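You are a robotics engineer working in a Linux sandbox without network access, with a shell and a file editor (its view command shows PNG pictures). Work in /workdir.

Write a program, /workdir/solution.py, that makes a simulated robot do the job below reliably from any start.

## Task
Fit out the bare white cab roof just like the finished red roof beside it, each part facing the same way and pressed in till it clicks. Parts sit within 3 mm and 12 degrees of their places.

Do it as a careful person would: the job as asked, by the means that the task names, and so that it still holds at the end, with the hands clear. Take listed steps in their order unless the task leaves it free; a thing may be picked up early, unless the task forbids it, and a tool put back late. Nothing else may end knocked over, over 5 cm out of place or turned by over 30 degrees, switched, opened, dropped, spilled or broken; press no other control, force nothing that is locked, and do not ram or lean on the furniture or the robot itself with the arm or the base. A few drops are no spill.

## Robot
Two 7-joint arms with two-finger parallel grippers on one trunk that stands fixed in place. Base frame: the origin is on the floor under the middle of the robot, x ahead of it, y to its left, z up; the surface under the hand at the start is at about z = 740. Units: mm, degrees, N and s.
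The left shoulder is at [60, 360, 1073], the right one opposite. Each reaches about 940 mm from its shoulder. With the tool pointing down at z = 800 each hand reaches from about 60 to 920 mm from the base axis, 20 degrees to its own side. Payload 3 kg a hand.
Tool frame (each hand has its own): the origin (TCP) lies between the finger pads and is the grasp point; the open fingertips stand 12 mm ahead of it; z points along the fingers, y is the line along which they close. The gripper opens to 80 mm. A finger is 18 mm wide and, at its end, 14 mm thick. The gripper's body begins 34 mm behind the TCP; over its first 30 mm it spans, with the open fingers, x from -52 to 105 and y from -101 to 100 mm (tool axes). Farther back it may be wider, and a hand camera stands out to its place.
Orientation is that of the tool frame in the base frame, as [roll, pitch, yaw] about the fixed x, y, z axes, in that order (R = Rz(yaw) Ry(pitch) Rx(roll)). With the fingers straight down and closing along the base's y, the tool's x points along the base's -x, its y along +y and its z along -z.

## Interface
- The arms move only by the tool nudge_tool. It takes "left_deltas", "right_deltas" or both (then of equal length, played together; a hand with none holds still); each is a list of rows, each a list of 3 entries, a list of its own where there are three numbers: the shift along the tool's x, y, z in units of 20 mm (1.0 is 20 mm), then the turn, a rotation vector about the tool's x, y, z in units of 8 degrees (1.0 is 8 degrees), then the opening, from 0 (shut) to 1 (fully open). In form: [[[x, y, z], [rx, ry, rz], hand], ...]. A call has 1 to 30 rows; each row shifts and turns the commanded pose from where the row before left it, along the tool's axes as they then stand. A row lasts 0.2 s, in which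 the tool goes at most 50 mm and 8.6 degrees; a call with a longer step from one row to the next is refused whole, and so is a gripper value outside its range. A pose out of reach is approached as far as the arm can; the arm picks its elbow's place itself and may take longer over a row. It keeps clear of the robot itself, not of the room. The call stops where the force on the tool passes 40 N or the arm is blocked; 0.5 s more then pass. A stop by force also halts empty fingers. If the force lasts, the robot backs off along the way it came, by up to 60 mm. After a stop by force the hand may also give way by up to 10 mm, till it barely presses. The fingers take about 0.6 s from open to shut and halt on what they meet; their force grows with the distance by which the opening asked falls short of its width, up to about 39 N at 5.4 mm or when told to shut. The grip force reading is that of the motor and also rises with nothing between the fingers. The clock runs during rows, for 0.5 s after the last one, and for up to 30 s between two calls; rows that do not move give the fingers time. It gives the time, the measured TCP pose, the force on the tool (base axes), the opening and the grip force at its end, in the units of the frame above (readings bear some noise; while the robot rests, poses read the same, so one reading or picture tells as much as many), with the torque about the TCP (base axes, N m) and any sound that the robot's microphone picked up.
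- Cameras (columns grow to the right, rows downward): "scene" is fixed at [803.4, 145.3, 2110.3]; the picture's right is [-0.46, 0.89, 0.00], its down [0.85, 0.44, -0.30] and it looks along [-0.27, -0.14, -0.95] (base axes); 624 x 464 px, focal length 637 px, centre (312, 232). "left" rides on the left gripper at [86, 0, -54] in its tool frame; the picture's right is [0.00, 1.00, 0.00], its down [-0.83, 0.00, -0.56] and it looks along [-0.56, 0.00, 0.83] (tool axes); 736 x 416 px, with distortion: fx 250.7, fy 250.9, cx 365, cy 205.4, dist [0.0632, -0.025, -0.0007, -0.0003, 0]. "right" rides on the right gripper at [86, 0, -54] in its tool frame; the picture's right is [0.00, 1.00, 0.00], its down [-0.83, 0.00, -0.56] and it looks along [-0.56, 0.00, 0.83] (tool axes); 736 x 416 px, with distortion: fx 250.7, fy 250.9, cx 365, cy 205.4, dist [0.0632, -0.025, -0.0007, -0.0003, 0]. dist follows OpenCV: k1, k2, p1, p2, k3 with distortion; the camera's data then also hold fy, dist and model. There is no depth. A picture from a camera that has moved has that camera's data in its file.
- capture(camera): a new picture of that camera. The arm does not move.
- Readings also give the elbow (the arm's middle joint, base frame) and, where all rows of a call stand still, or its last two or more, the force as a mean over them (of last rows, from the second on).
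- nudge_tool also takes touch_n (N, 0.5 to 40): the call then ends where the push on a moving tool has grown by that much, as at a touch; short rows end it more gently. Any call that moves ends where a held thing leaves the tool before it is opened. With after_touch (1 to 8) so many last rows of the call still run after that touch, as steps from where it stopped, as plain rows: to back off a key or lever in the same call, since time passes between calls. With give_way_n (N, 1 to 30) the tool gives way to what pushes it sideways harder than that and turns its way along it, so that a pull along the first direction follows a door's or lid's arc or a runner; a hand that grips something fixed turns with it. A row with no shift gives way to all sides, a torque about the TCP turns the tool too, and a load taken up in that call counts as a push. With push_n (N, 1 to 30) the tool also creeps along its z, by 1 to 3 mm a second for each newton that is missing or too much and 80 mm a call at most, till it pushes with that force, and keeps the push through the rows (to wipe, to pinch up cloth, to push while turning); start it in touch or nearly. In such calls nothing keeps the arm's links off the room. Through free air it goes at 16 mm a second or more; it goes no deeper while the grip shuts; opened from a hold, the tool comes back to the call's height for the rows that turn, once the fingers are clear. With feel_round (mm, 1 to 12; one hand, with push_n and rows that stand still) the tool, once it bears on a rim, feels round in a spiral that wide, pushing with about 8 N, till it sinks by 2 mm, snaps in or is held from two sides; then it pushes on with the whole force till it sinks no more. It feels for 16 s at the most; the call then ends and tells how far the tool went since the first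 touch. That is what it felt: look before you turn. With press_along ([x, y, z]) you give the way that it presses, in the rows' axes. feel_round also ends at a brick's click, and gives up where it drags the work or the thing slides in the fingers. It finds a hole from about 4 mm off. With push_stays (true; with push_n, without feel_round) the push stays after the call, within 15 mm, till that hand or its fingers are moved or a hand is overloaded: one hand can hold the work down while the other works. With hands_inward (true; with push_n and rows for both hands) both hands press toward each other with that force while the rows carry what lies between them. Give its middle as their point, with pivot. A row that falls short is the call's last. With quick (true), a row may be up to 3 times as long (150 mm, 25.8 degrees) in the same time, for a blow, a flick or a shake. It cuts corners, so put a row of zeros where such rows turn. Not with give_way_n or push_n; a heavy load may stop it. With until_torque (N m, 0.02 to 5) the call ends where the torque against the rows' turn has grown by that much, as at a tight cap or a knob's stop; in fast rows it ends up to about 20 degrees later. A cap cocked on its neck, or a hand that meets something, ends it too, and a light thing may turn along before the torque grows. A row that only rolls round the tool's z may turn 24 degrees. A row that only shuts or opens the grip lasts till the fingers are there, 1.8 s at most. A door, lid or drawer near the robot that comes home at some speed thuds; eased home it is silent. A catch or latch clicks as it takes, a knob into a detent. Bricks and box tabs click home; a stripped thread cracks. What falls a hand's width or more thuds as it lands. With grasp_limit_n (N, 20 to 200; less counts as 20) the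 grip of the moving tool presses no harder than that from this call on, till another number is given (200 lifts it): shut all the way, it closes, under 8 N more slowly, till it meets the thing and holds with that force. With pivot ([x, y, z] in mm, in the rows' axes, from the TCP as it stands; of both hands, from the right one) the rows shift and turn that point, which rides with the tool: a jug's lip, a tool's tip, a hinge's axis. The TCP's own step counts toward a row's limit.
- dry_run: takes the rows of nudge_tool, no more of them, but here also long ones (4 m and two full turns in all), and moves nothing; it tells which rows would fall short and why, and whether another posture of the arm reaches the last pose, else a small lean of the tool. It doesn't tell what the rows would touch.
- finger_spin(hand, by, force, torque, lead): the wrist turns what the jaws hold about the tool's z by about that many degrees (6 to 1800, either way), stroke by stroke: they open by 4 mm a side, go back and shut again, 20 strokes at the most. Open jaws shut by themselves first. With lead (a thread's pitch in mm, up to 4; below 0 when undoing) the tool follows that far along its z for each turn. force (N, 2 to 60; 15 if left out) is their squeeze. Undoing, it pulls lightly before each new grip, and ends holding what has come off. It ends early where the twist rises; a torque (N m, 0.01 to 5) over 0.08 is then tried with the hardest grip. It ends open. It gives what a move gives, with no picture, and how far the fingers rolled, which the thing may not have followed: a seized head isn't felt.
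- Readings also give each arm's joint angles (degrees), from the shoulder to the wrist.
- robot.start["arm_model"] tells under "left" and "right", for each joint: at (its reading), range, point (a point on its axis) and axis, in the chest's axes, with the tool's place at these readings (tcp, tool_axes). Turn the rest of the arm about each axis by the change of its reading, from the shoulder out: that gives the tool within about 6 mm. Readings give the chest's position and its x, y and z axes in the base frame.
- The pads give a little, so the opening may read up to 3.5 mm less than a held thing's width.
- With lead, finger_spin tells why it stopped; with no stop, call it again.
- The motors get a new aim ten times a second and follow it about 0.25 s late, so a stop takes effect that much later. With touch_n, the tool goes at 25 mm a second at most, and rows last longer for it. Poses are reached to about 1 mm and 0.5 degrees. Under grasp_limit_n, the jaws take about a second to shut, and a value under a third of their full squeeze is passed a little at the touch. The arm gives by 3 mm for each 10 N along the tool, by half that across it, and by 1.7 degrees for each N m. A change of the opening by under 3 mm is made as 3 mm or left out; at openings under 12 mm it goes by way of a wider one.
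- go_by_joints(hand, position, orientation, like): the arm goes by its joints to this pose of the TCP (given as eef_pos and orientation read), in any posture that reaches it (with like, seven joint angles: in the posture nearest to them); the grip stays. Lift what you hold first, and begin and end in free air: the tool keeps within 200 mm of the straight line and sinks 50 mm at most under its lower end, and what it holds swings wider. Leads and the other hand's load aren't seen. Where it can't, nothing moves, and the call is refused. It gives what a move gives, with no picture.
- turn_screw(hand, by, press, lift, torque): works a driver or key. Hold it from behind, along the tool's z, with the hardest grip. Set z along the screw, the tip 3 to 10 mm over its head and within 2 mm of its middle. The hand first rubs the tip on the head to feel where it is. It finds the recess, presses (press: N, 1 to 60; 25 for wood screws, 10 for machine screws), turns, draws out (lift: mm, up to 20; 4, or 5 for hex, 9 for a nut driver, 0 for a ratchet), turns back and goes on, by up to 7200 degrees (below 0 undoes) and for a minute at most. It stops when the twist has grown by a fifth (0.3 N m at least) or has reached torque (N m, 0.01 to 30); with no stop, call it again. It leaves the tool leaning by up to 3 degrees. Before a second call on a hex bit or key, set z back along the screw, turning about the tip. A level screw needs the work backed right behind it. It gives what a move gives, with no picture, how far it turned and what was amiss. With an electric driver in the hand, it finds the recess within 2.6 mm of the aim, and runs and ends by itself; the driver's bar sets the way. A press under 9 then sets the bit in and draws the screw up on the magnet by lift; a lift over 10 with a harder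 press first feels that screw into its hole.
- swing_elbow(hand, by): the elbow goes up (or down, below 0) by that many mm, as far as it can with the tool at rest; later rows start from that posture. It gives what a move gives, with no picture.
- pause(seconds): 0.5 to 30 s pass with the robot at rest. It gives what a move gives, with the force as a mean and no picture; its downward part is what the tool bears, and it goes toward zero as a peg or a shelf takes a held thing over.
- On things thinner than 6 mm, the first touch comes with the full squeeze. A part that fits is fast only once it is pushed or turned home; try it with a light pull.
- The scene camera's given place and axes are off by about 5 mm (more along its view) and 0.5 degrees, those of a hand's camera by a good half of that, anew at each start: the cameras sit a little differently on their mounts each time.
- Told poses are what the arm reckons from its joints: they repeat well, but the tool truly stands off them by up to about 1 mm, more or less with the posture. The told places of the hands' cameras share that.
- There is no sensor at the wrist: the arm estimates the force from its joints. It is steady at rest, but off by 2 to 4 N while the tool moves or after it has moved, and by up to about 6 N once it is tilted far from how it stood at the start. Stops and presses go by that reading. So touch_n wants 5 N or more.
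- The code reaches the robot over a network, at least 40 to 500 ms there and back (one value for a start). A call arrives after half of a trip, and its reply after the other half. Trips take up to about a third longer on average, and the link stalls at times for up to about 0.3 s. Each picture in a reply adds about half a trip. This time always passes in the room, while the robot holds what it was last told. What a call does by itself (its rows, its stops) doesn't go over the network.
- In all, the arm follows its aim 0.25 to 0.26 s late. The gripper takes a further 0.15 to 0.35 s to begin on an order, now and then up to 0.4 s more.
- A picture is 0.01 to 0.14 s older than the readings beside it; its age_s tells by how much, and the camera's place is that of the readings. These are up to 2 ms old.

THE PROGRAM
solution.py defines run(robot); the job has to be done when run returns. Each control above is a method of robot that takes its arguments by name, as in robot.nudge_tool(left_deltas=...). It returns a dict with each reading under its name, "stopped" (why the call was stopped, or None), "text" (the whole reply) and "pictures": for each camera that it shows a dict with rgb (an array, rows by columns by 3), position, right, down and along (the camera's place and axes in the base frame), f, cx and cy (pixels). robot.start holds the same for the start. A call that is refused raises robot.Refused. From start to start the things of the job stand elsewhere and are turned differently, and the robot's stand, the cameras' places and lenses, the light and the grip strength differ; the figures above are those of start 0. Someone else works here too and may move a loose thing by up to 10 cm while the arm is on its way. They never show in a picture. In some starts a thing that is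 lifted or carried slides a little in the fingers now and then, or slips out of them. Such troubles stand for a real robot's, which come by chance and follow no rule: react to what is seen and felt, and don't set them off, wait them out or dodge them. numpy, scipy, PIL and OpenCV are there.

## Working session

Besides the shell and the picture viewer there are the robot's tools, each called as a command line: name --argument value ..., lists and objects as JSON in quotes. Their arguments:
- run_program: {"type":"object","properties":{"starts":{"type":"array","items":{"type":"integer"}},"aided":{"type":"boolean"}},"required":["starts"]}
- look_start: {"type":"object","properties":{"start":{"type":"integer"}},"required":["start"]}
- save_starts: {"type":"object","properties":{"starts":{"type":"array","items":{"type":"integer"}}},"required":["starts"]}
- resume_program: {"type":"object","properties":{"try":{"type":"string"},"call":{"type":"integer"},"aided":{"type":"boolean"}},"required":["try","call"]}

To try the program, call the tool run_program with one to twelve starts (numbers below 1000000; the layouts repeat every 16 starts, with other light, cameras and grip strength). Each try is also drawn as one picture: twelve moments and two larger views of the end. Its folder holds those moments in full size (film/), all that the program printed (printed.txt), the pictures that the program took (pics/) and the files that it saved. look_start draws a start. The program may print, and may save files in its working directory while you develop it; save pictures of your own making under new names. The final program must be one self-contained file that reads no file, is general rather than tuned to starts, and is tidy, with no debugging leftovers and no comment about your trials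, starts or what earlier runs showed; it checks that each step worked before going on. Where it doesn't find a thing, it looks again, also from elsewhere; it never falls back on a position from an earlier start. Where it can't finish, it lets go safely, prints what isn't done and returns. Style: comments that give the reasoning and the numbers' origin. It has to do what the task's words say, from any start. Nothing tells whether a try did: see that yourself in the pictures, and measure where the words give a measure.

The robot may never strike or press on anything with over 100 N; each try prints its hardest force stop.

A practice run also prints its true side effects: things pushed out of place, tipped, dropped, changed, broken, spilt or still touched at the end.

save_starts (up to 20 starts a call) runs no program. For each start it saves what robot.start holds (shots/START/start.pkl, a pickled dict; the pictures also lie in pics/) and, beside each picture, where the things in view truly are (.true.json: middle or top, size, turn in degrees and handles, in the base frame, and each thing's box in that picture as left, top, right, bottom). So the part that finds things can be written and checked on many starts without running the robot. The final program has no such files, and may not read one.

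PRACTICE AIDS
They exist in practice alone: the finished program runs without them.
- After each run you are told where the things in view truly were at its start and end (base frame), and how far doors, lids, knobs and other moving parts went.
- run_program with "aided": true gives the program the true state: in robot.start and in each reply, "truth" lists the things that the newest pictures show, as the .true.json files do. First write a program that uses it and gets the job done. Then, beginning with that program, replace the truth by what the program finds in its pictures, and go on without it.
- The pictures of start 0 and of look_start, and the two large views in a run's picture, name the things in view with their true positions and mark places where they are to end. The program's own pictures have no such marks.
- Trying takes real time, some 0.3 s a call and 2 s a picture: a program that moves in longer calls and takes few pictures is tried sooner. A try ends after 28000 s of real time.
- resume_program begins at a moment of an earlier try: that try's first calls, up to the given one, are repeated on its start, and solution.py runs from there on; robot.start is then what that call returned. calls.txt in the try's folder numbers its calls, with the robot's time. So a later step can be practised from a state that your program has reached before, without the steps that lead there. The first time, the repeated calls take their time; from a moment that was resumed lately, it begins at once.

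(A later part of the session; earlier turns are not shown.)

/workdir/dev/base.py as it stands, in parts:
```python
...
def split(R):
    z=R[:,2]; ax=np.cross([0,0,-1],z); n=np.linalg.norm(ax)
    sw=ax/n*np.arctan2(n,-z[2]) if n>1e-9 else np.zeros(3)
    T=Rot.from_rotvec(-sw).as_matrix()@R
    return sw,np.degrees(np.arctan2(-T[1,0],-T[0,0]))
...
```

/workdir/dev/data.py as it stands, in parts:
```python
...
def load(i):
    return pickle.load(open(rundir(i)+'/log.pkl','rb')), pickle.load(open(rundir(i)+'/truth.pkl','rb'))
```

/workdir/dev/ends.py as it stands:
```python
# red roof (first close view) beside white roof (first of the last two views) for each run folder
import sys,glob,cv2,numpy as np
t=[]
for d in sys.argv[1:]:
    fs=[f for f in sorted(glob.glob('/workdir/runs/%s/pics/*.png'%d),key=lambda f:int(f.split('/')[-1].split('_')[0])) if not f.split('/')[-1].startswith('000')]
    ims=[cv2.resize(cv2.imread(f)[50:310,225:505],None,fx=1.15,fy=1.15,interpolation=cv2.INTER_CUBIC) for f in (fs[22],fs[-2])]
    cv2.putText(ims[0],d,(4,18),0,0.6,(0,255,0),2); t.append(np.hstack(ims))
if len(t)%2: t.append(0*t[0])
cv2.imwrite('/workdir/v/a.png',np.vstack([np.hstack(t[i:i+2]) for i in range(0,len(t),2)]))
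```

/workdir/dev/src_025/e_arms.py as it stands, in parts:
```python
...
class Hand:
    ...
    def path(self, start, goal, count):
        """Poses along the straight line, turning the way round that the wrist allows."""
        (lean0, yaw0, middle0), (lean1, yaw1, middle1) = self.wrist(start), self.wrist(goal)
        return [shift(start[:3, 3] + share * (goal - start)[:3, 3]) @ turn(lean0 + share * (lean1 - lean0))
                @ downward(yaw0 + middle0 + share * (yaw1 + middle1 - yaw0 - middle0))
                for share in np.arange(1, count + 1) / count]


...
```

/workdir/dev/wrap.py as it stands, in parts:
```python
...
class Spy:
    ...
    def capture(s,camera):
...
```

run_program --starts '[322,324,326,327,328,329,330,335]'

```text
start 322: the program ran to its end; ended at 1269 s after 619 calls; force stops 0; side effects: none; picture: runs/033_start322/film.png
truly, at the start (base frame, mm): bare cab roof middle [647.0, 90.0, 760.0], turned -90.0 degrees; spot lamp middle [649.0, 201.0, 746.0], turned 38.0 degrees; spot lamp middle [512.0, 203.0, 746.0], turned -173.0 degrees; spot lamp middle [749.0, 197.0, 746.0], turned -1.0 degrees; spot lamp middle [745.0, 253.0, 746.0], turned -16.0 degrees; long air horn middle [628.0, -202.0, 747.0], turned 105.0 degrees; short air horn middle [688.0, -124.0, 747.0], turned 172.0 degrees; beacon middle [521.0, 344.0, 748.0], turned 130.0 degrees; beacon middle [512.0, 9.0, 748.0], turned -156.0 degrees; roof cooler middle [742.0, -52.0, 751.0], turned 150.0 degrees; aerial middle [641.0, -97.0, 793.0], turned -86.0 degrees; horn block middle [600.0, -72.0, 749.0], turned -86.0 degrees; lamp block middle [645.0, 258.0, 749.0], turned -90.0 degrees; model skip middle [830.0, -295.0, 763.0],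 turned 0.0 degrees; finished cab roof middle [648.0, 428.0, 799.0], turned -87.0 degrees; yellow duster middle [923.0, -144.0, 740.0], its own corners [[823.0, -40.0, 741.0], [817.0, -238.0, 741.0], [1016.0, -244.0, 742.0], [1022.0, -47.0, 741.0]], 100% lying open
truly, at the end (base frame, mm): bare cab roof middle [645.0, 88.0, 760.0], turned -88.0 degrees; spot lamp middle [613.0, 37.0, 787.0], turned -88.0 degrees; spot lamp middle [611.0, 105.0, 787.0], turned -88.0 degrees; spot lamp middle [612.0, 71.0, 787.0], turned -88.0 degrees; spot lamp middle [610.0, 139.0, 787.0], turned -89.0 degrees; long air horn middle [660.0, 140.0, 785.0], turned -89.0 degrees; short air horn middle [671.0, 38.0, 785.0], turned -88.0 degrees; beacon middle [715.0, 158.0, 787.0], turned 62.0 degrees; beacon middle [719.0, 22.0, 787.0], turned 167.0 degrees; roof cooler middle [667.0, 89.0, 784.0], turned 92.0 degrees; aerial middle [717.0, 73.0, 815.0], turned -89.0 degrees; finished cab roof middle [648.0, 428.0, 799.0], turned -87.0 degrees; lamp block middle [645.0, 257.0, 749.0], turned -89.0 degrees; near cab door middle [525.0, -845.0, 899.0], turned to 0.0 degrees (shut 0.0, open 80.0)
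truly, parts that move: near cab door turns from 0 (shut) to 80 (open) degrees: 0 at the start, 0 to 0 on the way, 0 at the end
the fingers did not close on the beacon as they should
All parts have clicked in.

start 324: the program ran to its end; ended at 1013 s after 504 calls; force stops 0; side effects: none; picture: runs/033_start324/film.png
truly, at the start (base frame, mm): bare cab roof middle [600.0, 72.0, 760.0], turned -88.0 degrees; spot lamp middle [694.0, 196.0, 746.0], turned 64.0 degrees; spot lamp middle [693.0, 313.0, 746.0], turned -145.0 degrees; spot lamp middle [485.0, 204.0, 746.0], turned 104.0 degrees; spot lamp middle [476.0, 162.0, 746.0], turned 102.0 degrees; long air horn middle [586.0, -190.0, 747.0], turned -134.0 degrees; short air horn middle [503.0, -135.0, 747.0], turned 135.0 degrees; beacon middle [512.0, 281.0, 748.0], turned -132.0 degrees; beacon middle [466.0, 248.0, 748.0], turned -172.0 degrees; roof cooler middle [483.0, -86.0, 751.0], turned 79.0 degrees; aerial middle [647.0, -106.0, 793.0], turned -88.0 degrees; horn block middle [606.0, -79.0, 749.0], turned -88.0 degrees; lamp block middle [595.0, 258.0, 749.0], turned -90.0 degrees; finished cab roof middle [570.0, 433.0, 799.0], turned -86.0 degrees; model skip middle [780.0, -295.0, 763.0], turned 0.0 degrees; yellow duster middle [873.0, -144.0, 740.0], its own corners [[773.0, -40.0, 741.0], [767.0, -238.0, 741.0], [966.0, -244.0, 742.0], [972.0, -47.0, 741.0]], 100% lying open
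truly, at the end (base frame, mm): bare cab roof middle [600.0, 74.0, 760.0], turned -89.0 degrees; spot lamp middle [564.0, 124.0, 787.0], turned -88.0 degrees; spot lamp middle [565.0, 90.0, 787.0], turned -89.0 degrees; spot lamp middle [566.0, 56.0, 787.0], turned -89.0 degrees; spot lamp middle [567.0, 22.0, 787.0], turned -88.0 degrees; long air horn middle [614.0, 125.0, 785.0], turned -88.0 degrees; short air horn middle [625.0, 23.0, 785.0], turned -89.0 degrees; beacon middle [673.0, 7.0, 787.0], turned 166.0 degrees; beacon middle [669.0, 143.0, 787.0], turned 2.0 degrees; roof cooler middle [621.0, 74.0, 784.0], turned 91.0 degrees; aerial middle [671.0, 58.0, 815.0], turned -82.0 degrees; finished cab roof middle [570.0, 433.0, 799.0], turned -86.0 degrees; lamp block middle [595.0, 258.0, 749.0], turned -90.0 degrees; near cab door middle [475.0, -845.0, 899.0], turned to 0.0 degrees (shut 0.0, open 80.0); spare wheel middle [770.0, -545.0, 751.0], turned -90.0 degrees; loading ramp middle [770.0, 377.0, 746.0], turned -90.0 degrees
truly, parts that move: near cab door turns from 0 (shut) to 80 (open) degrees: 0 at the start, 0 to 0 on the way, 0 at the end
the fingers did not close on the short horn as they should
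All parts have clicked in.

start 326: the program ran to its end; ended at 973 s after 495 calls; force stops 0; side effects: none; picture: runs/033_start326/film.png
truly, at the start (base frame, mm): bare cab roof middle [538.0, 44.0, 760.0], turned -90.0 degrees; spot lamp middle [645.0, 259.0, 746.0], turned -95.0 degrees; spot lamp middle [436.0, -109.0, 746.0], turned 65.0 degrees; spot lamp middle [419.0, 39.0, 746.0], turned 113.0 degrees; spot lamp middle [658.0, 217.0, 746.0], turned 78.0 degrees; long air horn middle [452.0, -211.0, 747.0], turned 85.0 degrees; short air horn middle [650.0, 133.0, 747.0], turned -167.0 degrees; beacon middle [488.0, 285.0, 748.0], turned -2.0 degrees; beacon middle [416.0, 195.0, 748.0], turned -145.0 degrees; roof cooler middle [538.0, -240.0, 751.0], turned 61.0 degrees; aerial middle [640.0, -161.0, 793.0], turned -90.0 degrees; finished cab roof middle [530.0, 386.0, 799.0], turned -94.0 degrees; lamp block middle [521.0, 220.0, 749.0], turned -94.0 degrees; horn block middle [600.0, -132.0, 749.0], turned -90.0 degrees; loading ramp middle [720.0, 327.0, 746.0], turned -90.0 degrees; white bracket blank middle [825.0, 400.0, 742.0], turned -90.0 degrees
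truly, at the end (base frame, mm): bare cab roof middle [532.0, 74.0, 760.0], turned -92.0 degrees; spot lamp middle [500.0, 126.0, 787.0], turned -91.0 degrees; spot lamp middle [498.0, 58.0, 787.0], turned -91.0 degrees; spot lamp middle [499.0, 92.0, 787.0], turned -91.0 degrees; spot lamp middle [497.0, 24.0, 787.0], turned -92.0 degrees; long air horn middle [550.0, 124.0, 785.0], turned -92.0 degrees; short air horn middle [555.0, 22.0, 785.0], turned -92.0 degrees; beacon middle [606.0, 139.0, 787.0], turned 57.0 degrees; beacon middle [601.0, 3.0, 787.0], turned -167.0 degrees; roof cooler middle [554.0, 73.0, 784.0], turned 88.0 degrees; aerial middle [603.0, 54.0, 815.0], turned -46.0 degrees; finished cab roof middle [530.0, 386.0, 799.0], turned -94.0 degrees; lamp block middle [521.0, 219.0, 749.0], turned -94.0 degrees; spare wheel middle [720.0, -595.0, 751.0], turned -90.0 degrees; model skip middle [730.0, -345.0, 763.0], turned 0.0 degrees; loading ramp middle [720.0, 327.0, 746.0], turned -90.0 degrees
All parts have clicked in.

start 327: the program ran to its end; ended at 1273 s after 585 calls; force stops 1, the hardest at 40 N; side effects: none; picture: runs/033_start327/film.png
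truly, at the start (base frame, mm): bare cab roof middle [598.0, 90.0, 760.0], turned -90.0 degrees; spot lamp middle [550.0, 322.0, 746.0], turned 78.0 degrees; spot lamp middle [505.0, 258.0, 746.0], turned -50.0 degrees; spot lamp middle [502.0, 362.0, 746.0], turned -8.0 degrees; spot lamp middle [618.0, 202.0, 746.0], turned -126.0 degrees; long air horn middle [478.0, 167.0, 747.0], turned -142.0 degrees; short air horn middle [559.0, -198.0, 747.0], turned -145.0 degrees; beacon middle [675.0, 236.0, 748.0], turned 170.0 degrees; beacon middle [462.0, 89.0, 748.0], turned 135.0 degrees; roof cooler middle [497.0, -58.0, 751.0], turned -167.0 degrees; aerial middle [671.0, -142.0, 793.0], turned -87.0 degrees; lamp block middle [595.0, 258.0, 749.0], turned -90.0 degrees; finished cab roof middle [615.0, 441.0, 799.0], turned -89.0 degrees; loading ramp middle [770.0, 377.0, 746.0], turned -90.0 degrees; horn block middle [630.0, -116.0, 749.0], turned -87.0 degrees; spare floor panel middle [795.0, 150.0, 744.0], turned -90.0 degrees
truly, at the end (base frame, mm): bare cab roof middle [595.0, 91.0, 760.0], turned -89.0 degrees; spot lamp middle [563.0, 39.0, 787.0], turned -88.0 degrees; spot lamp middle [561.0, 107.0, 787.0], turned -88.0 degrees; spot lamp middle [562.0, 73.0, 787.0], turned -88.0 degrees; spot lamp middle [560.0, 141.0, 787.0], turned -90.0 degrees; long air horn middle [610.0, 142.0, 785.0], turned -89.0 degrees; short air horn middle [621.0, 40.0, 785.0], turned -89.0 degrees; beacon middle [668.0, 25.0, 787.0], turned 141.0 degrees; beacon middle [665.0, 161.0, 787.0], turned 32.0 degrees; roof cooler middle [617.0, 91.0, 784.0], turned -89.0 degrees; aerial middle [667.0, 76.0, 815.0], turned -79.0 degrees; finished cab roof middle [615.0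, 441.0, 799.0], turned -89.0 degrees; lamp block middle [595.0, 258.0, 749.0], turned -90.0 degrees; near cab door middle [475.0, -845.0, 899.0], turned to 0.0 degrees (shut 0.0, open 80.0); spare wheel middle [770.0, -545.0, 751.0], turned -90.0 degrees; loading ramp middle [770.0, 377.0, 746.0], turned -90.0 degrees
truly, parts that move: near cab door turns from 0 (shut) to 80 (open) degrees: 0 at the start, 0 to 0 on the way, 0 at the end
the fingers did not close on the beacon as they should
All parts have clicked in.

start 328: the program ran to its end; ended at 1360 s after 610 calls; force stops 0; side effects: none; picture: runs/033_start328/film.png
truly, at the start (base frame, mm): bare cab roof middle [448.0, 90.0, 760.0], turned -90.0 degrees; spot lamp middle [542.0, 221.0, 746.0], turned 125.0 degrees; spot lamp middle [331.0, -29.0, 746.0], turned 8.0 degrees; spot lamp middle [494.0, 202.0, 746.0], turned 79.0 degrees; spot lamp middle [558.0, -6.0, 746.0], turned 21.0 degrees; long air horn middle [504.0, -168.0, 747.0], turned -111.0 degrees; short air horn middle [462.0, -24.0, 747.0], turned -157.0 degrees; beacon middle [416.0, 329.0, 748.0], turned 85.0 degrees; beacon middle [358.0, 277.0, 748.0], turned -173.0 degrees; roof cooler middle [434.0, -195.0, 751.0], turned -126.0 degrees; aerial middle [485.0, -115.0, 793.0], turned -90.0 degrees; model skip middle [630.0, -295.0, 763.0], turned 0.0 degrees; cup of nuts middle [755.0, -285.0, 770.0], turned -90.0 degrees; stray screw middle [582.0, -357.0, 742.0], turned -106.0 degrees; yellow duster middle [723.0, -144.0, 740.0], its own corners [[623.0, -40.0, 741.0], [617.0, -238.0, 741.0], [816.0, -244.0, 742.0], [822.0, -47.0, 741.0]], 100% lying open; model timber middle [710.0, -375.0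, 747.0], turned -104.0 degrees
truly, at the end (base frame, mm): bare cab roof middle [446.0, 88.0, 760.0], turned -89.0 degrees; spot lamp middle [411.0, 139.0, 787.0], turned -90.0 degrees; spot lamp middle [411.0, 105.0, 787.0], turned -88.0 degrees; spot lamp middle [412.0, 71.0, 787.0], turned -89.0 degrees; spot lamp middle [413.0, 37.0, 787.0], turned -89.0 degrees; long air horn middle [461.0, 139.0, 785.0], turned -89.0 degrees; short air horn middle [471.0, 38.0, 785.0], turned -89.0 degrees; beacon middle [516.0, 157.0, 787.0], turned 46.0 degrees; beacon middle [518.0, 21.0, 787.0], turned -165.0 degrees; roof cooler middle [467.0, 89.0, 784.0], turned -89.0 degrees; aerial middle [517.0, 72.0, 815.0], turned -78.0 degrees; finished cab roof middle [455.0, 429.0, 799.0], turned -88.0 degrees; spare wheel middle [620.0, -545.0, 751.0], turned -90.0 degrees; loading ramp middle [620.0, 377.0, 746.0], turned -90.0 degrees; lamp block middle [445.0, 258.0, 749.0], turned -90.0 degrees; model timber middle [685.0, -438.0, 747.0], turned -85.0 degrees
the fingers did not close on the short horn as they should
All parts have clicked in.

start 329: the program ran to its end; ended at 1102 s after 558 calls; force stops 0; side effects: none; picture: runs/033_start329/film.png
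truly, at the start (base frame, mm): bare cab roof middle [647.0, 90.0, 760.0], turned -90.0 degrees; spot lamp middle [757.0, 159.0, 746.0], turned -64.0 degrees; spot lamp middle [729.0, 274.0, 746.0], turned -178.0 degrees; spot lamp middle [757.0, 102.0, 746.0], turned -1.0 degrees; spot lamp middle [558.0, 221.0, 746.0], turned -165.0 degrees; long air horn middle [685.0, -171.0, 747.0], turned -176.0 degrees; short air horn middle [520.0, 14.0, 747.0], turned 41.0 degrees; beacon middle [526.0, 94.0, 748.0], turned 157.0 degrees; beacon middle [743.0, 211.0, 748.0], turned -83.0 degrees; roof cooler middle [614.0, -188.0, 751.0], turned 49.0 degrees; aerial middle [720.0, -95.0, 793.0], turned -80.0 degrees; finished cab roof middle [640.0, 436.0, 799.0], turned -93.0 degrees; lamp block middle [634.0, 260.0, 749.0], turned -92.0 degrees; horn block middle [676.0, -73.0, 749.0], turned -80.0 degrees
truly, at the end (base frame, mm): bare cab roof middle [644.0, 91.0, 760.0], turned -91.0 degrees; spot lamp middle [612.0, 143.0, 787.0], turned -92.0 degrees; spot lamp middle [610.0, 75.0, 787.0], turned -92.0 degrees; spot lamp middle [611.0, 109.0, 787.0], turned -91.0 degrees; spot lamp middle [609.0, 41.0, 787.0], turned -90.0 degrees; long air horn middle [662.0, 142.0, 785.0], turned -91.0 degrees; short air horn middle [667.0, 40.0, 785.0], turned -92.0 degrees; beacon middle [714.0, 22.0, 787.0], turned -166.0 degrees; beacon middle [718.0, 158.0, 787.0], turned 58.0 degrees; roof cooler middle [666.0, 91.0, 784.0], turned 88.0 degrees; aerial middle [715.0, 73.0, 815.0], turned -43.0 degrees; finished cab roof middle [640.0, 436.0, 799.0], turned -93.0 degrees; lamp block middle [634.0, 260.0, 749.0], turned -92.0 degrees; near cab door middle [525.0, -845.0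, 899.0], turned to 0.0 degrees (shut 0.0, open 80.0)
truly, parts that move: near cab door turns from 0 (shut) to 80 (open) degrees: 0 at the start, 0 to 0 on the way, 0 at the end
All parts have clicked in.

start 330: the program ran to its end; ended at 960 s after 489 calls; force stops 0; side effects: none; picture: runs/033_start330/film.png
truly, at the start (base frame, mm): bare cab roof middle [548.0, 90.0, 760.0], turned -90.0 degrees; spot lamp middle [440.0, 232.0, 746.0], turned 84.0 degrees; spot lamp middle [440.0, 10.0, 746.0], turned 120.0 degrees; spot lamp middle [645.0, 207.0, 746.0], turned -171.0 degrees; spot lamp middle [401.0, -63.0, 746.0], turned 132.0 degrees; long air horn middle [558.0, -165.0, 747.0], turned -108.0 degrees; short air horn middle [443.0, -168.0, 747.0], turned -49.0 degrees; beacon middle [650.0, 270.0, 748.0], turned 132.0 degrees; beacon middle [624.0, 274.0, 748.0], turned 171.0 degrees; roof cooler middle [597.0, -238.0, 751.0], turned 164.0 degrees; aerial middle [568.0, -111.0, 793.0], turned -92.0 degrees; lamp block middle [545.0, 258.0, 749.0], turned -90.0 degrees; finished cab roof middle [541.0, 423.0, 799.0], turned -85.0 degrees; model skip middle [730.0, -295.0, 763.0], turned 0.0 degrees; loading ramp middle [720.0, 377.0, 746.0], turned -90.0 degrees; horn block middle [529.0, -81.0, 749.0], turned -92.0 degrees
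truly, at the end (base frame, mm): bare cab roof middle [546.0, 90.0, 760.0], turned -90.0 degrees; spot lamp middle [512.0, 39.0, 787.0], turned -90.0 degrees; spot lamp middle [512.0, 107.0, 787.0], turned -90.0 degrees; spot lamp middle [512.0, 73.0, 787.0], turned -90.0 degrees; spot lamp middle [512.0, 141.0, 787.0], turned -90.0 degrees; long air horn middle [562.0, 141.0, 785.0], turned -90.0 degrees; short air horn middle [570.0, 39.0, 785.0], turned -90.0 degrees; beacon middle [618.0, 158.0, 787.0], turned 60.0 degrees; beacon middle [618.0, 22.0, 787.0], turned -15.0 degrees; roof cooler middle [568.0, 90.0, 784.0], turned -90.0 degrees; aerial middle [618.0, 73.0, 815.0], turned -49.0 degrees; finished cab roof middle [541.0, 423.0, 799.0], turned -85.0 degrees; lamp block middle [545.0, 258.0, 749.0], turned -90.0 degrees; spare wheel middle [720.0, -545.0, 751.0], turned -90.0 degrees; loading ramp middle [720.0, 377.0, 746.0], turned -90.0 degrees; near cab door middle [425.0, -845.0, 899.0], turned to 0.0 degrees (shut 0.0, open 80.0)
truly, parts that move: near cab door turns from 0 (shut) to 80 (open) degrees: 0 at the start, 0 to 0 on the way, 0 at the end
All parts have clicked in.

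start 335: the program ran to its end; ended at 1240 s after 524 calls; force stops 0; side effects: none; picture: runs/033_start335/film.png
truly, at the start (base frame, mm): bare cab roof middle [409.0, 2.0, 760.0], turned -92.0 degrees; spot lamp middle [535.0, 140.0, 746.0], turned 4.0 degrees; spot lamp middle [332.0, 181.0, 746.0], turned 27.0 degrees; spot lamp middle [328.0, 129.0, 746.0], turned 157.0 degrees; spot lamp middle [344.0, -145.0, 746.0], turned -8.0 degrees; long air horn middle [316.0, -211.0, 747.0], turned -128.0 degrees; short air horn middle [555.0, 37.0, 747.0], turned -165.0 degrees; beacon middle [410.0, 227.0, 748.0], turned 27.0 degrees; beacon middle [491.0, 213.0, 748.0], turned 103.0 degrees; roof cooler middle [476.0, -307.0, 751.0], turned -78.0 degrees; aerial middle [488.0, -201.0, 793.0], turned -82.0 degrees; finished cab roof middle [442.0, 332.0, 799.0], turned -93.0 degrees; lamp block middle [445.0, 158.0, 749.0], turned -90.0 degrees; loading ramp middle [620.0, 277.0, 746.0], turned -90.0 degrees; stray screw middle [564.0, 143.0, 742.0], turned -111.0 degrees; horn block middle [445.0, -178.0, 749.0], turned -82.0 degrees
truly, at the end (base frame, mm): bare cab roof middle [404.0, 5.0, 760.0], turned -91.0 degrees; spot lamp middle [371.0, 57.0, 787.0], turned -91.0 degrees; spot lamp middle [370.0, -11.0, 787.0], turned -91.0 degrees; spot lamp middle [370.0, 23.0, 787.0], turned -91.0 degrees; spot lamp middle [369.0, -45.0, 787.0], turned -91.0 degrees; long air horn middle [421.0, 56.0, 785.0], turned -91.0 degrees; short air horn middle [427.0, -46.0, 785.0], turned -91.0 degrees; beacon middle [477.0, 72.0, 787.0], turned 104.0 degrees; beacon middle [474.0, -64.0, 787.0], turned 44.0 degrees; roof cooler middle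 [426.0, 5.0, 784.0], turned -91.0 degrees; aerial middle [475.0, -13.0, 815.0], turned -77.0 degrees; finished cab roof middle [442.0, 332.0, 799.0], turned -93.0 degrees; model skip middle [630.0, -395.0, 763.0], turned 0.0 degrees; spare wheel middle [620.0, -645.0, 751.0], turned -90.0 degrees; model timber middle [685.0, -538.0, 747.0], turned -85.0 degrees; loading ramp middle [620.0, 277.0, 746.0], turned -90.0 degrees
All parts have clicked in.
```

```bash
cd /workdir; cmp solution.py dev/final_025.py && echo same
python3 dev/ends.py 033_start322 033_start324 033_start326 033_start327 033_start328 033_start329 033_start330 033_start335; for d in runs/033_*; do echo "$d: $(tr '\n' '|' < $d/printed.txt)"; done
```

```text
same
runs/033_start322: the fingers did not close on the beacon as they should|All parts have clicked in.|
runs/033_start324: the fingers did not close on the short horn as they should|All parts have clicked in.|
runs/033_start326: All parts have clicked in.|
runs/033_start327: the fingers did not close on the beacon as they should|All parts have clicked in.|
runs/033_start328: the fingers did not close on the short horn as they should|All parts have clicked in.|
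runs/033_start329: All parts have clicked in.|
runs/033_start330: All parts have clicked in.|
runs/033_start335: All parts have clicked in.|
```

View /workdir/v/a.png

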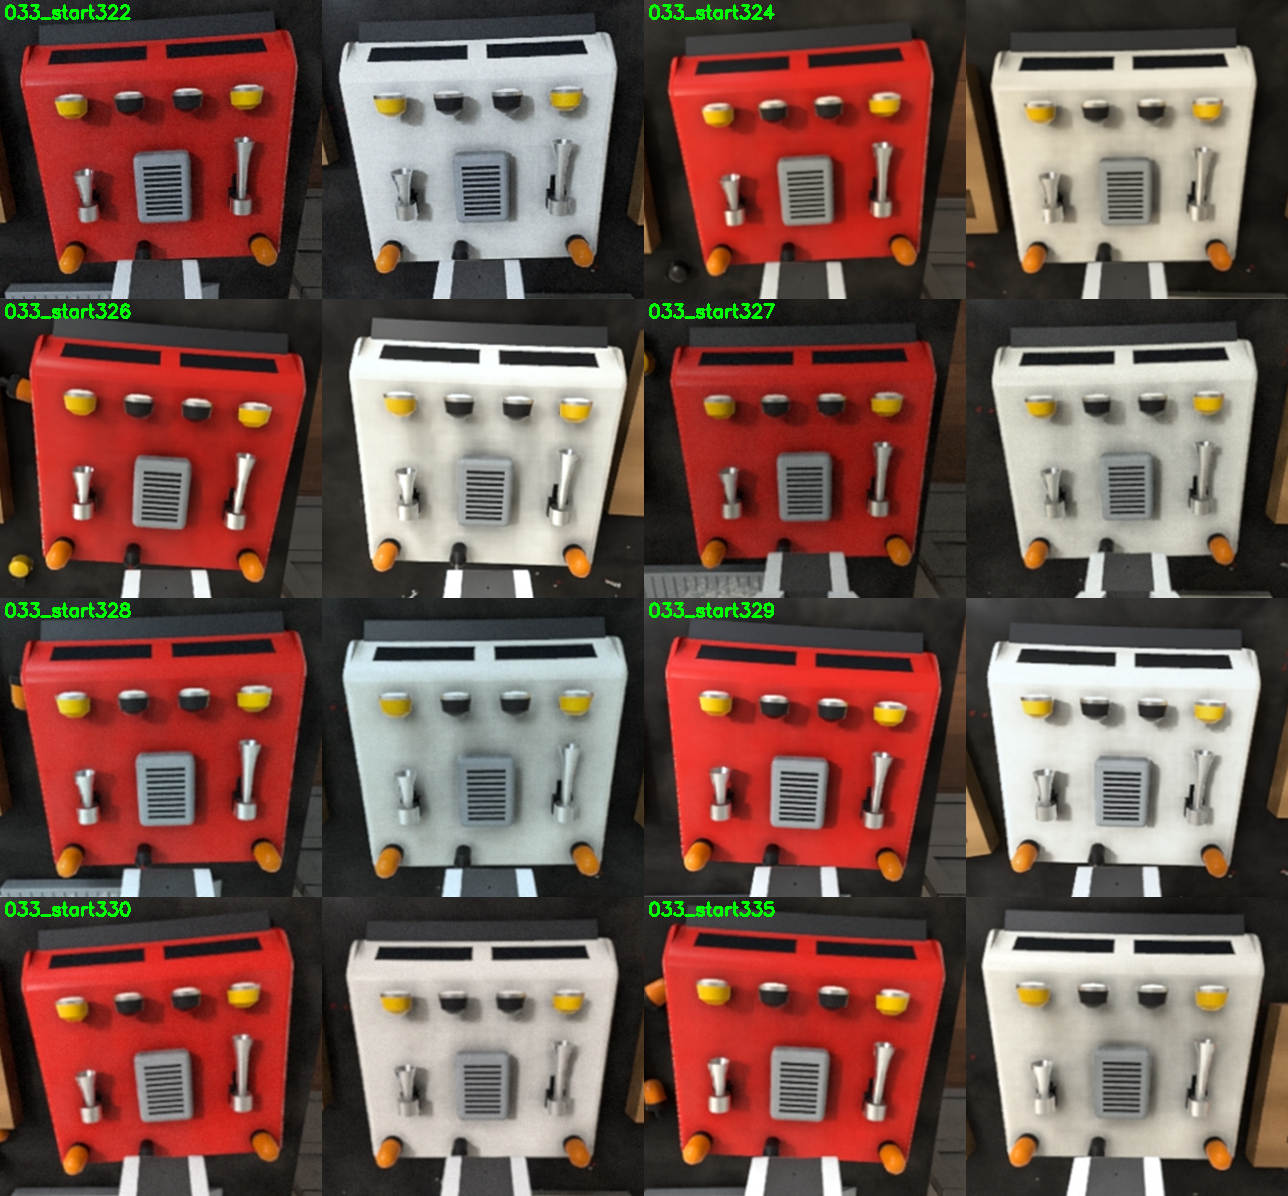

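```bash
cd /workdir; cat > dev/measure.py <<'E'
import numpy as np
# true end poses as reported: roof; 4 lamps; long horn; short horn; 2 beacons; cooler; aerial  (x y yaw)
D={
208:"554 -79 -88;522 -131 -88;519 -63 -87;520 -97 -87;517 -30 -88;567 -27 -87;580 -129 -87;622 -8 0;628 -144 0;575 -78 92;626 -93 0",
209:"608 79 -82;567 125 -82;576 57 -81;572 91 -81;581 24 -82;616 132 -82;639 32 -82;688 22 0;668 157 0;629 82 -82;681 73 0",
211:"454 -18 -89;419 33 -89;420 -35 -89;420 -1 -89;421 -69 -89;469 34 -89;479 -68 -89;524 52 0;527 -84 0;475 -17 -89;526 -33 0",
213:"520 80 88;552 27 88;554 95 88;553 61 88;555 129 88;502 29 89;497 131 88;446 14 0;451 150 0;498 80 -92;449 99 0",
219:"569 59 -2;517 27 -2;584 24 -2;550 25 -2;618 23 -1;519 77 -3;621 80 -2;640 127 0;504 133 0;570 80 -2;589 129 0",
220:"610 21 -85;572 69 -86;575 35 -85;577 1 -86;580 -33 -85;622 73 -85;638 -28 -85;676 94 0;686 -41 0;631 22 94;682 9 0",
221:"513 26 -95;483 80 -94;478 12 -95;481 46 -94;475 -22 -94;533 76 -95;533 -27 -95;590 88 0;579 -47 0;535 25 -95;583 4 0",
222:"559 49 -92;523 -1 -92;525 33 -91;526 67 -92;527 101 -92;577 99 -92;581 -3 -92;628 -21 0;633 115 0;581 48 88;630 30 0",
322:"645 88 -88;613 37 -88;611 105 -88;612 71 -88;610 139 -89;660 140 -89;671 38 -88;715 158 0;719 22 0;667 89 92;717 73 0",
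324:"600 74 -89;564 124 -88;565 90 -89;566 56 -89;567 22 -88;614 125 -88;625 23 -89;673 7 0;669 143 0;621 74 91;671 58 0",
326:"532 74 -92;500 126 -91;498 58 -91;499 92 -91;497 24 -92;550 124 -92;555 22 -92;606 139 0;601 3 0;554 73 88;603 54 0",
327:"595 91 -89;563 39 -88;561 107 -88;562 73 -88;560 141 -90;610 142 -89;621 40 -89;668 25 0;665 161 0;617 91 -89;667 76 0",
328:"446 88 -89;411 139 -90;411 105 -88;412 71 -89;413 37 -89;461 139 -89;471 38 -89;516 157 0;518 21 0;467 89 -89;517 72 0",
329:"644 91 -91;612 143 -92;610 75 -92;611 109 -91;609 41 -90;662 142 -91;667 40 -92;714 22 0;718 158 0;666 91 88;715 73 0",
330:"546 90 -90;512 39 -90;512 107 -90;512 73 -90;512 141 -90;562 141 -90;570 39 -90;618 158 0;618 22 0;568 90 -90;618 73 0",
335:"404 5 -91;371 57 -91;370 -11 -91;370 23 -91;369 -45 -91;421 56 -91;427 -46 -91;477 72 0;474 -64 0;426 5 -91;475 -13 0"}
# socket places; a horn's middle lies (length/2 - 7) ahead of its peg
lamps=[(x,-34.5) for x in(-51,-17,17,51)]; be=[(-68,71.2),(68,71.2)]
want=[lamps]*4+[[(-51,33.4-17.5)],[(51,33.4-9.5)],be,be,[(0,21.3)],[(17,71.2)]]
for k,s in D.items():
    (rx,ry,ra),*P=[list(map(float,p.split())) for p in s.split(';')]
    c,n=np.cos(np.radians(ra)),np.sin(np.radians(ra)); d=[];a=[]
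    for i,((x,y,w),ws) in enumerate(zip(P,want)):
        l=np.array([c*(x-rx)+n*(y-ry),-n*(x-rx)+c*(y-ry)]); d.append(min(np.linalg.norm(l-q) for q in ws))
        if i<6: a.append(abs((w-ra+180)%360-180))
        if i==8: a.append(abs((w-ra+90)%180-90))
    print(k,'%.1f mm %.0f deg'%(max(d),max(a)),end=' | ')
E
python3 dev/measure.py; echo; for s in 322 324 327 328; do echo $s; python3 - <<E
import glob,json
fs=sorted(glob.glob('/workdir/runs/033_start$s/pics/*.json'),key=lambda f:int(f.split('/')[-1].split('_')[0]))[26:]
P=[(f.split('/')[-1][:-5],[round(x) for x in json.load(open(f))['position']]) for f in fs]
sw=[abs(p[2]-980)<3 for _,p in P]
k=[i for i in range(len(P)-11) if all(sw[i:i+12])][0]
print(P[k-3:k],'sweep',P[k][0],P[k+11][0],P[k+12:k+15])
E
done
```

```text
208 1.2 mm 1 deg | 209 1.3 mm 1 deg | 211 1.0 mm 0 deg | 213 1.5 mm 1 deg | 219 1.1 mm 1 deg | 220 1.4 mm 1 deg | 221 1.4 mm 1 deg | 222 1.1 mm 1 deg | 322 1.8 mm 1 deg | 324 1.0 mm 1 deg | 326 1.3 mm 1 deg | 327 1.7 mm 1 deg | 328 0.8 mm 1 deg | 329 1.7 mm 1 deg | 330 0.8 mm 0 deg | 335 0.9 mm 0 deg | 
322
[('480_right', [507, -76, 892]), ('484_right', [558, -128, 892]), ('488_right', [609, -76, 892])] sweep 499_left 515_right [('519_right', [585, -124, 893]), ('524_right', [662, -80, 893]), ('540_right', [503, -77, 892])]
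324
[('339_right', [459, -109, 875]), ('343_right', [479, -179, 875]), ('348_right', [547, -161, 875])] sweep 358_left 375_right [('380_right', [487, -179, 875]), ('384_right', [507, -249, 875]), ('388_right', [575, -230, 874])]
327
[('109_right', [544, -92, 892]), ('113_right', [562, -161, 893]), ('118_right', [633, -144, 891])] sweep 131_left 148_right [('153_right', [411, 90, 875]), ('157_right', [462, 38, 875]), ('161_right', [514, 88, 875])]
328
[('104_right', [352, -89, 892]), ('108_right', [404, -139, 893]), ('113_right', [454, -87, 892])] sweep 127_left 144_right [('150_left', [514, -97, 892]), ('154_left', [496, -27, 892]), ('159_left', [418, -70, 891])]
```

```bash
cd /workdir; cat > /tmp/s.py <<'E'
import cv2,numpy as np
rows=[('322',['480_right','503_right','519_right']),('324',['339_right','362_right','380_right']),('327',['109_right','135_right','153_right']),('328',['104_right','131_right','150_left'])]
import glob,os
out=[]
for s,ns in rows:
    t=[]
    for n in ns:
        f=f'/workdir/runs/033_start{s}/pics/{n}.png'
        if not os.path.exists(f):
            k=int(n.split('_')[0]); f=min(glob.glob(f'/workdir/runs/033_start{s}/pics/*_right.png'),key=lambda g:abs(int(os.path.basename(g).split('_')[0])-k))
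        im=cv2.resize(cv2.imread(f),None,fx=.66,fy=.66,interpolation=cv2.INTER_AREA); cv2.putText(im,s+' '+os.path.basename(f)[:-4],(4,18),0,0.55,(0,255,0),2); t.append(im)
    out.append(np.hstack(t))
cv2.imwrite('/workdir/v/a.png',np.vstack(out))
E
python3 /tmp/s.py
```

```text
(no output)
```

View /workdir/v/a.png

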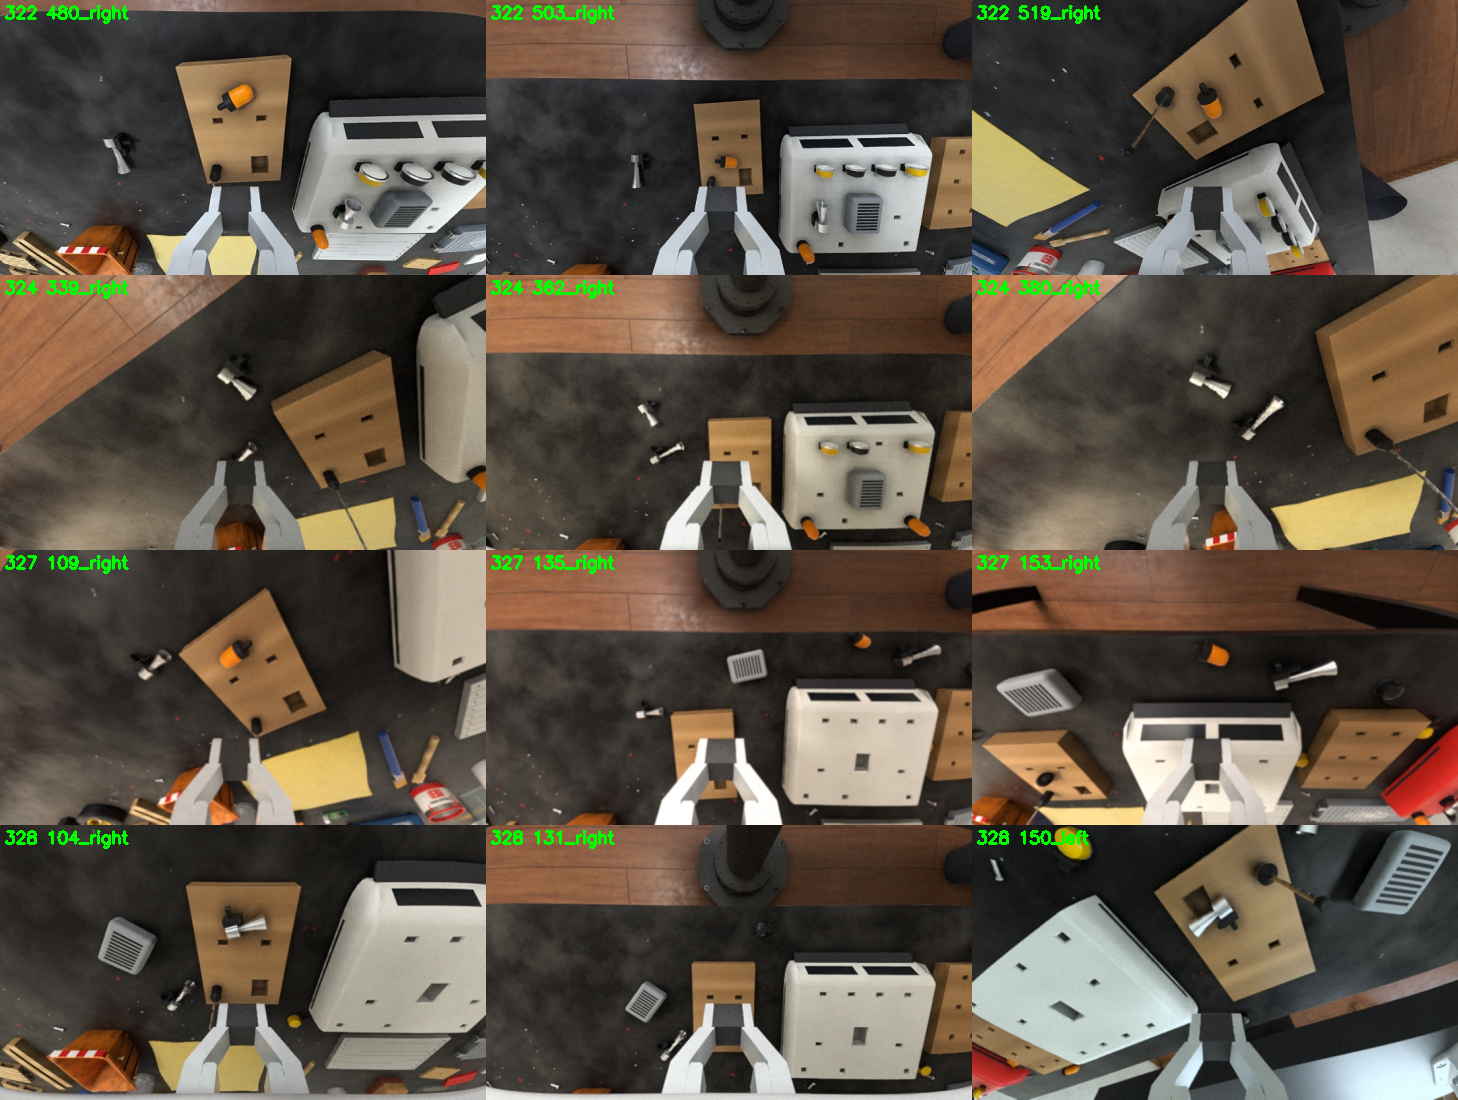

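```bash
cd /workdir; python3 - <<'E'
import glob
for s,n in (('328',113),('327',118)):
    ns=sorted(int(f.split('/')[-1].split('_')[0]) for f in glob.glob(f'/workdir/runs/033_start{s}/pics/*.json'))[3:]
    L=[l.split() for l in open(f'/workdir/runs/033_start{s}/calls.txt')]
    c=int([l for l in L if l[3]=='capture'][ns.index(n)][0])
    print(s,' '.join('%s:%s%s'%(l[0],l[1],'C' if l[3]=='capture' else '') for l in L[c-1:c+11]))
E
cat > solution.py <<'E'
def run(robot):
    s=robot.start
    print(s['t'],s.get('stopped'),[s[k] for k in ('right_eef_pos','right_ft_force','right_gripper_width')])
    robot.capture(camera='right')
E
```

```text
328 91:195.1C 92:197.9 93:202.9 94:204.3 95:205.6 96:208.8 97:210.4 98:212.0 99:213.6 100:216.6 101:219.1 102:221.7
327 94:204.1C 95:206.0 96:212.8 97:214.1 98:215.2 99:218.4 100:219.7 101:221.3 102:222.8 103:225.9 104:228.4 105:228.7C
```

resume_program --try "033_start328" --call 95

```text
start 328: the program ran to its end; ended at 206 s after 1 calls; force stops 0; side effects: none; picture: runs/034_start328/film.png
truly, at the start (base frame, mm): bare cab roof middle [448.0, 90.0, 760.0], turned -90.0 degrees; spot lamp middle [542.0, 221.0, 746.0], turned 125.0 degrees; spot lamp middle [331.0, -29.0, 746.0], turned 8.0 degrees; spot lamp middle [494.0, 202.0, 746.0], turned 79.0 degrees; spot lamp middle [558.0, -6.0, 746.0], turned 21.0 degrees; long air horn middle [504.0, -168.0, 747.0], turned -111.0 degrees; short air horn middle [462.0, -24.0, 747.0], turned -157.0 degrees; beacon middle [416.0, 329.0, 748.0], turned 85.0 degrees; beacon middle [358.0, 277.0, 748.0], turned -173.0 degrees; roof cooler middle [434.0, -195.0, 751.0], turned -126.0 degrees; aerial middle [485.0, -115.0, 793.0], turned -90.0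 degrees; model skip middle [630.0, -295.0, 763.0], turned 0.0 degrees; cup of nuts middle [755.0, -285.0, 770.0], turned -90.0 degrees; stray screw middle [582.0, -357.0, 742.0], turned -106.0 degrees; yellow duster middle [723.0, -144.0, 740.0], its own corners [[623.0, -40.0, 741.0], [617.0, -238.0, 741.0], [816.0, -244.0, 742.0], [822.0, -47.0, 741.0]], 100% lying open; model timber middle [710.0, -375.0, 747.0], turned -104.0 degrees
truly, at the end (base frame, mm): bare cab roof middle [448.0, 90.0, 760.0], turned -90.0 degrees; spot lamp middle [542.0, 221.0, 746.0], turned 125.0 degrees; spot lamp middle [331.0, -29.0, 746.0], turned 8.0 degrees; spot lamp middle [494.0, 202.0, 746.0], turned 79.0 degrees; spot lamp middle [558.0, -6.0, 746.0], turned 21.0 degrees; long air horn middle [504.0, -168.0, 747.0], turned -111.0 degrees; short air horn middle [472.0, -72.0, 765.0], turned -146.0 degrees; beacon middle [416.0, 329.0, 748.0], turned 85.0 degrees; beacon middle [358.0, 277.0, 748.0], turned -173.0 degrees; roof cooler middle [434.0, -195.0, 751.0], turned -126.0 degrees; aerial middle [485.0, -115.0, 793.0], turned -90.0 degrees; horn block middle [445.0, -87.0, 749.0], turned -90.0 degrees; finished cab roof middle [455.0, 428.0, 799.0], turned -88.0 degrees; stray screw middle [580.0, 55.0, 742.0], turned -35.0 degrees; model skip middle [630.0, -295.0, 763.0], turned 0.0 degrees; loading ramp middle [620.0, 377.0, 746.0], turned -90.0 degrees
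205.6 None [[389.2, -100.1, 815.8], [0.2, -0.8, -1.0], 16.1]
```

resume_program --try "033_start327" --call 98

```text
start 327: the program ran to its end; ended at 216 s after 1 calls; force stops 0; side effects: none; picture: runs/035_start327/film.png
truly, at the start (base frame, mm): bare cab roof middle [598.0, 90.0, 760.0], turned -90.0 degrees; spot lamp middle [550.0, 322.0, 746.0], turned 78.0 degrees; spot lamp middle [505.0, 258.0, 746.0], turned -50.0 degrees; spot lamp middle [502.0, 362.0, 746.0], turned -8.0 degrees; spot lamp middle [618.0, 202.0, 746.0], turned -126.0 degrees; long air horn middle [478.0, 167.0, 747.0], turned -142.0 degrees; short air horn middle [559.0, -198.0, 747.0], turned -145.0 degrees; beacon middle [675.0, 236.0, 748.0], turned 170.0 degrees; beacon middle [462.0, 89.0, 748.0], turned 135.0 degrees; roof cooler middle [497.0, -58.0, 751.0], turned -167.0 degrees; aerial middle [671.0, -142.0, 793.0], turned -87.0 degrees; lamp block middle [595.0, 258.0, 749.0], turned -90.0 degrees; finished cab roof middle [615.0, 441.0, 799.0], turned -89.0 degrees; loading ramp middle [770.0, 377.0, 746.0], turned -90.0 degrees; horn block middle [630.0, -116.0, 749.0], turned -87.0 degrees; spare floor panel middle [795.0, 150.0, 744.0], turned -90.0 degrees
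truly, at the end (base frame, mm): bare cab roof middle [598.0, 90.0, 760.0], turned -90.0 degrees; spot lamp middle [550.0, 322.0, 746.0], turned 78.0 degrees; spot lamp middle [505.0, 258.0, 746.0], turned -50.0 degrees; spot lamp middle [502.0, 362.0, 746.0], turned -8.0 degrees; spot lamp middle [618.0, 202.0, 746.0], turned -126.0 degrees; long air horn middle [478.0, 167.0, 747.0], turned -142.0 degrees; short air horn middle [559.0, -198.0, 747.0], turned -145.0 degrees; beacon middle [623.0, -118.0, 766.0], turned -144.0 degrees; beacon middle [462.0, 89.0, 748.0], turned 135.0 degrees; roof cooler middle [497.0, -58.0, 751.0], turned -167.0 degrees; aerial middle [671.0, -142.0, 793.0], turned -87.0 degrees; horn block middle [630.0, -116.0, 749.0], turned -87.0 degrees; model skip middle [780.0, -295.0, 763.0], turned 0.0 degrees; finished cab roof middle [615.0, 441.0, 799.0], turned -89.0 degrees; yellow duster middle [873.0, -144.0, 740.0], its own corners [[773.0, -40.0, 741.0], [767.0, -238.0, 741.0], [966.0, -244.0, 742.0], [972.0, -47.0, 741.0]], 100% lying open; stray screw middle [732.0, -357.0, 742.0], turned -106.0 degrees
215.2 None [[583.5, -98.6, 816.8], [0.6, 0.7, 0.9], 17.2]
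```

```bash
cd /workdir; cp dev/final_025.py solution.py; cmp solution.py runs/033_start335/solution.py && cmp solution.py runs/025_start208/solution.py && echo "identical to the tested file"; python3 -c "import solution; print(solution.run)"; grep -nE "open\(|pickle|truth|NOTE|PEEK|imwrite|imread|start [0-9]|trial" solution.py; grep -n "print(" solution.py; wc -l solution.py
```

```text
identical to the tested file
<function run at 0x7fac8813a700>
1472:                print(f"The {kind.name} at {socket[0][:2]} does not look like the one on the red roof.")
1668:                print(trouble)
1696:                print(trouble)
1700:        print("Not fitted: " + ", ".join(missing) if missing else "All parts have clicked in.")
1704 solution.py
```

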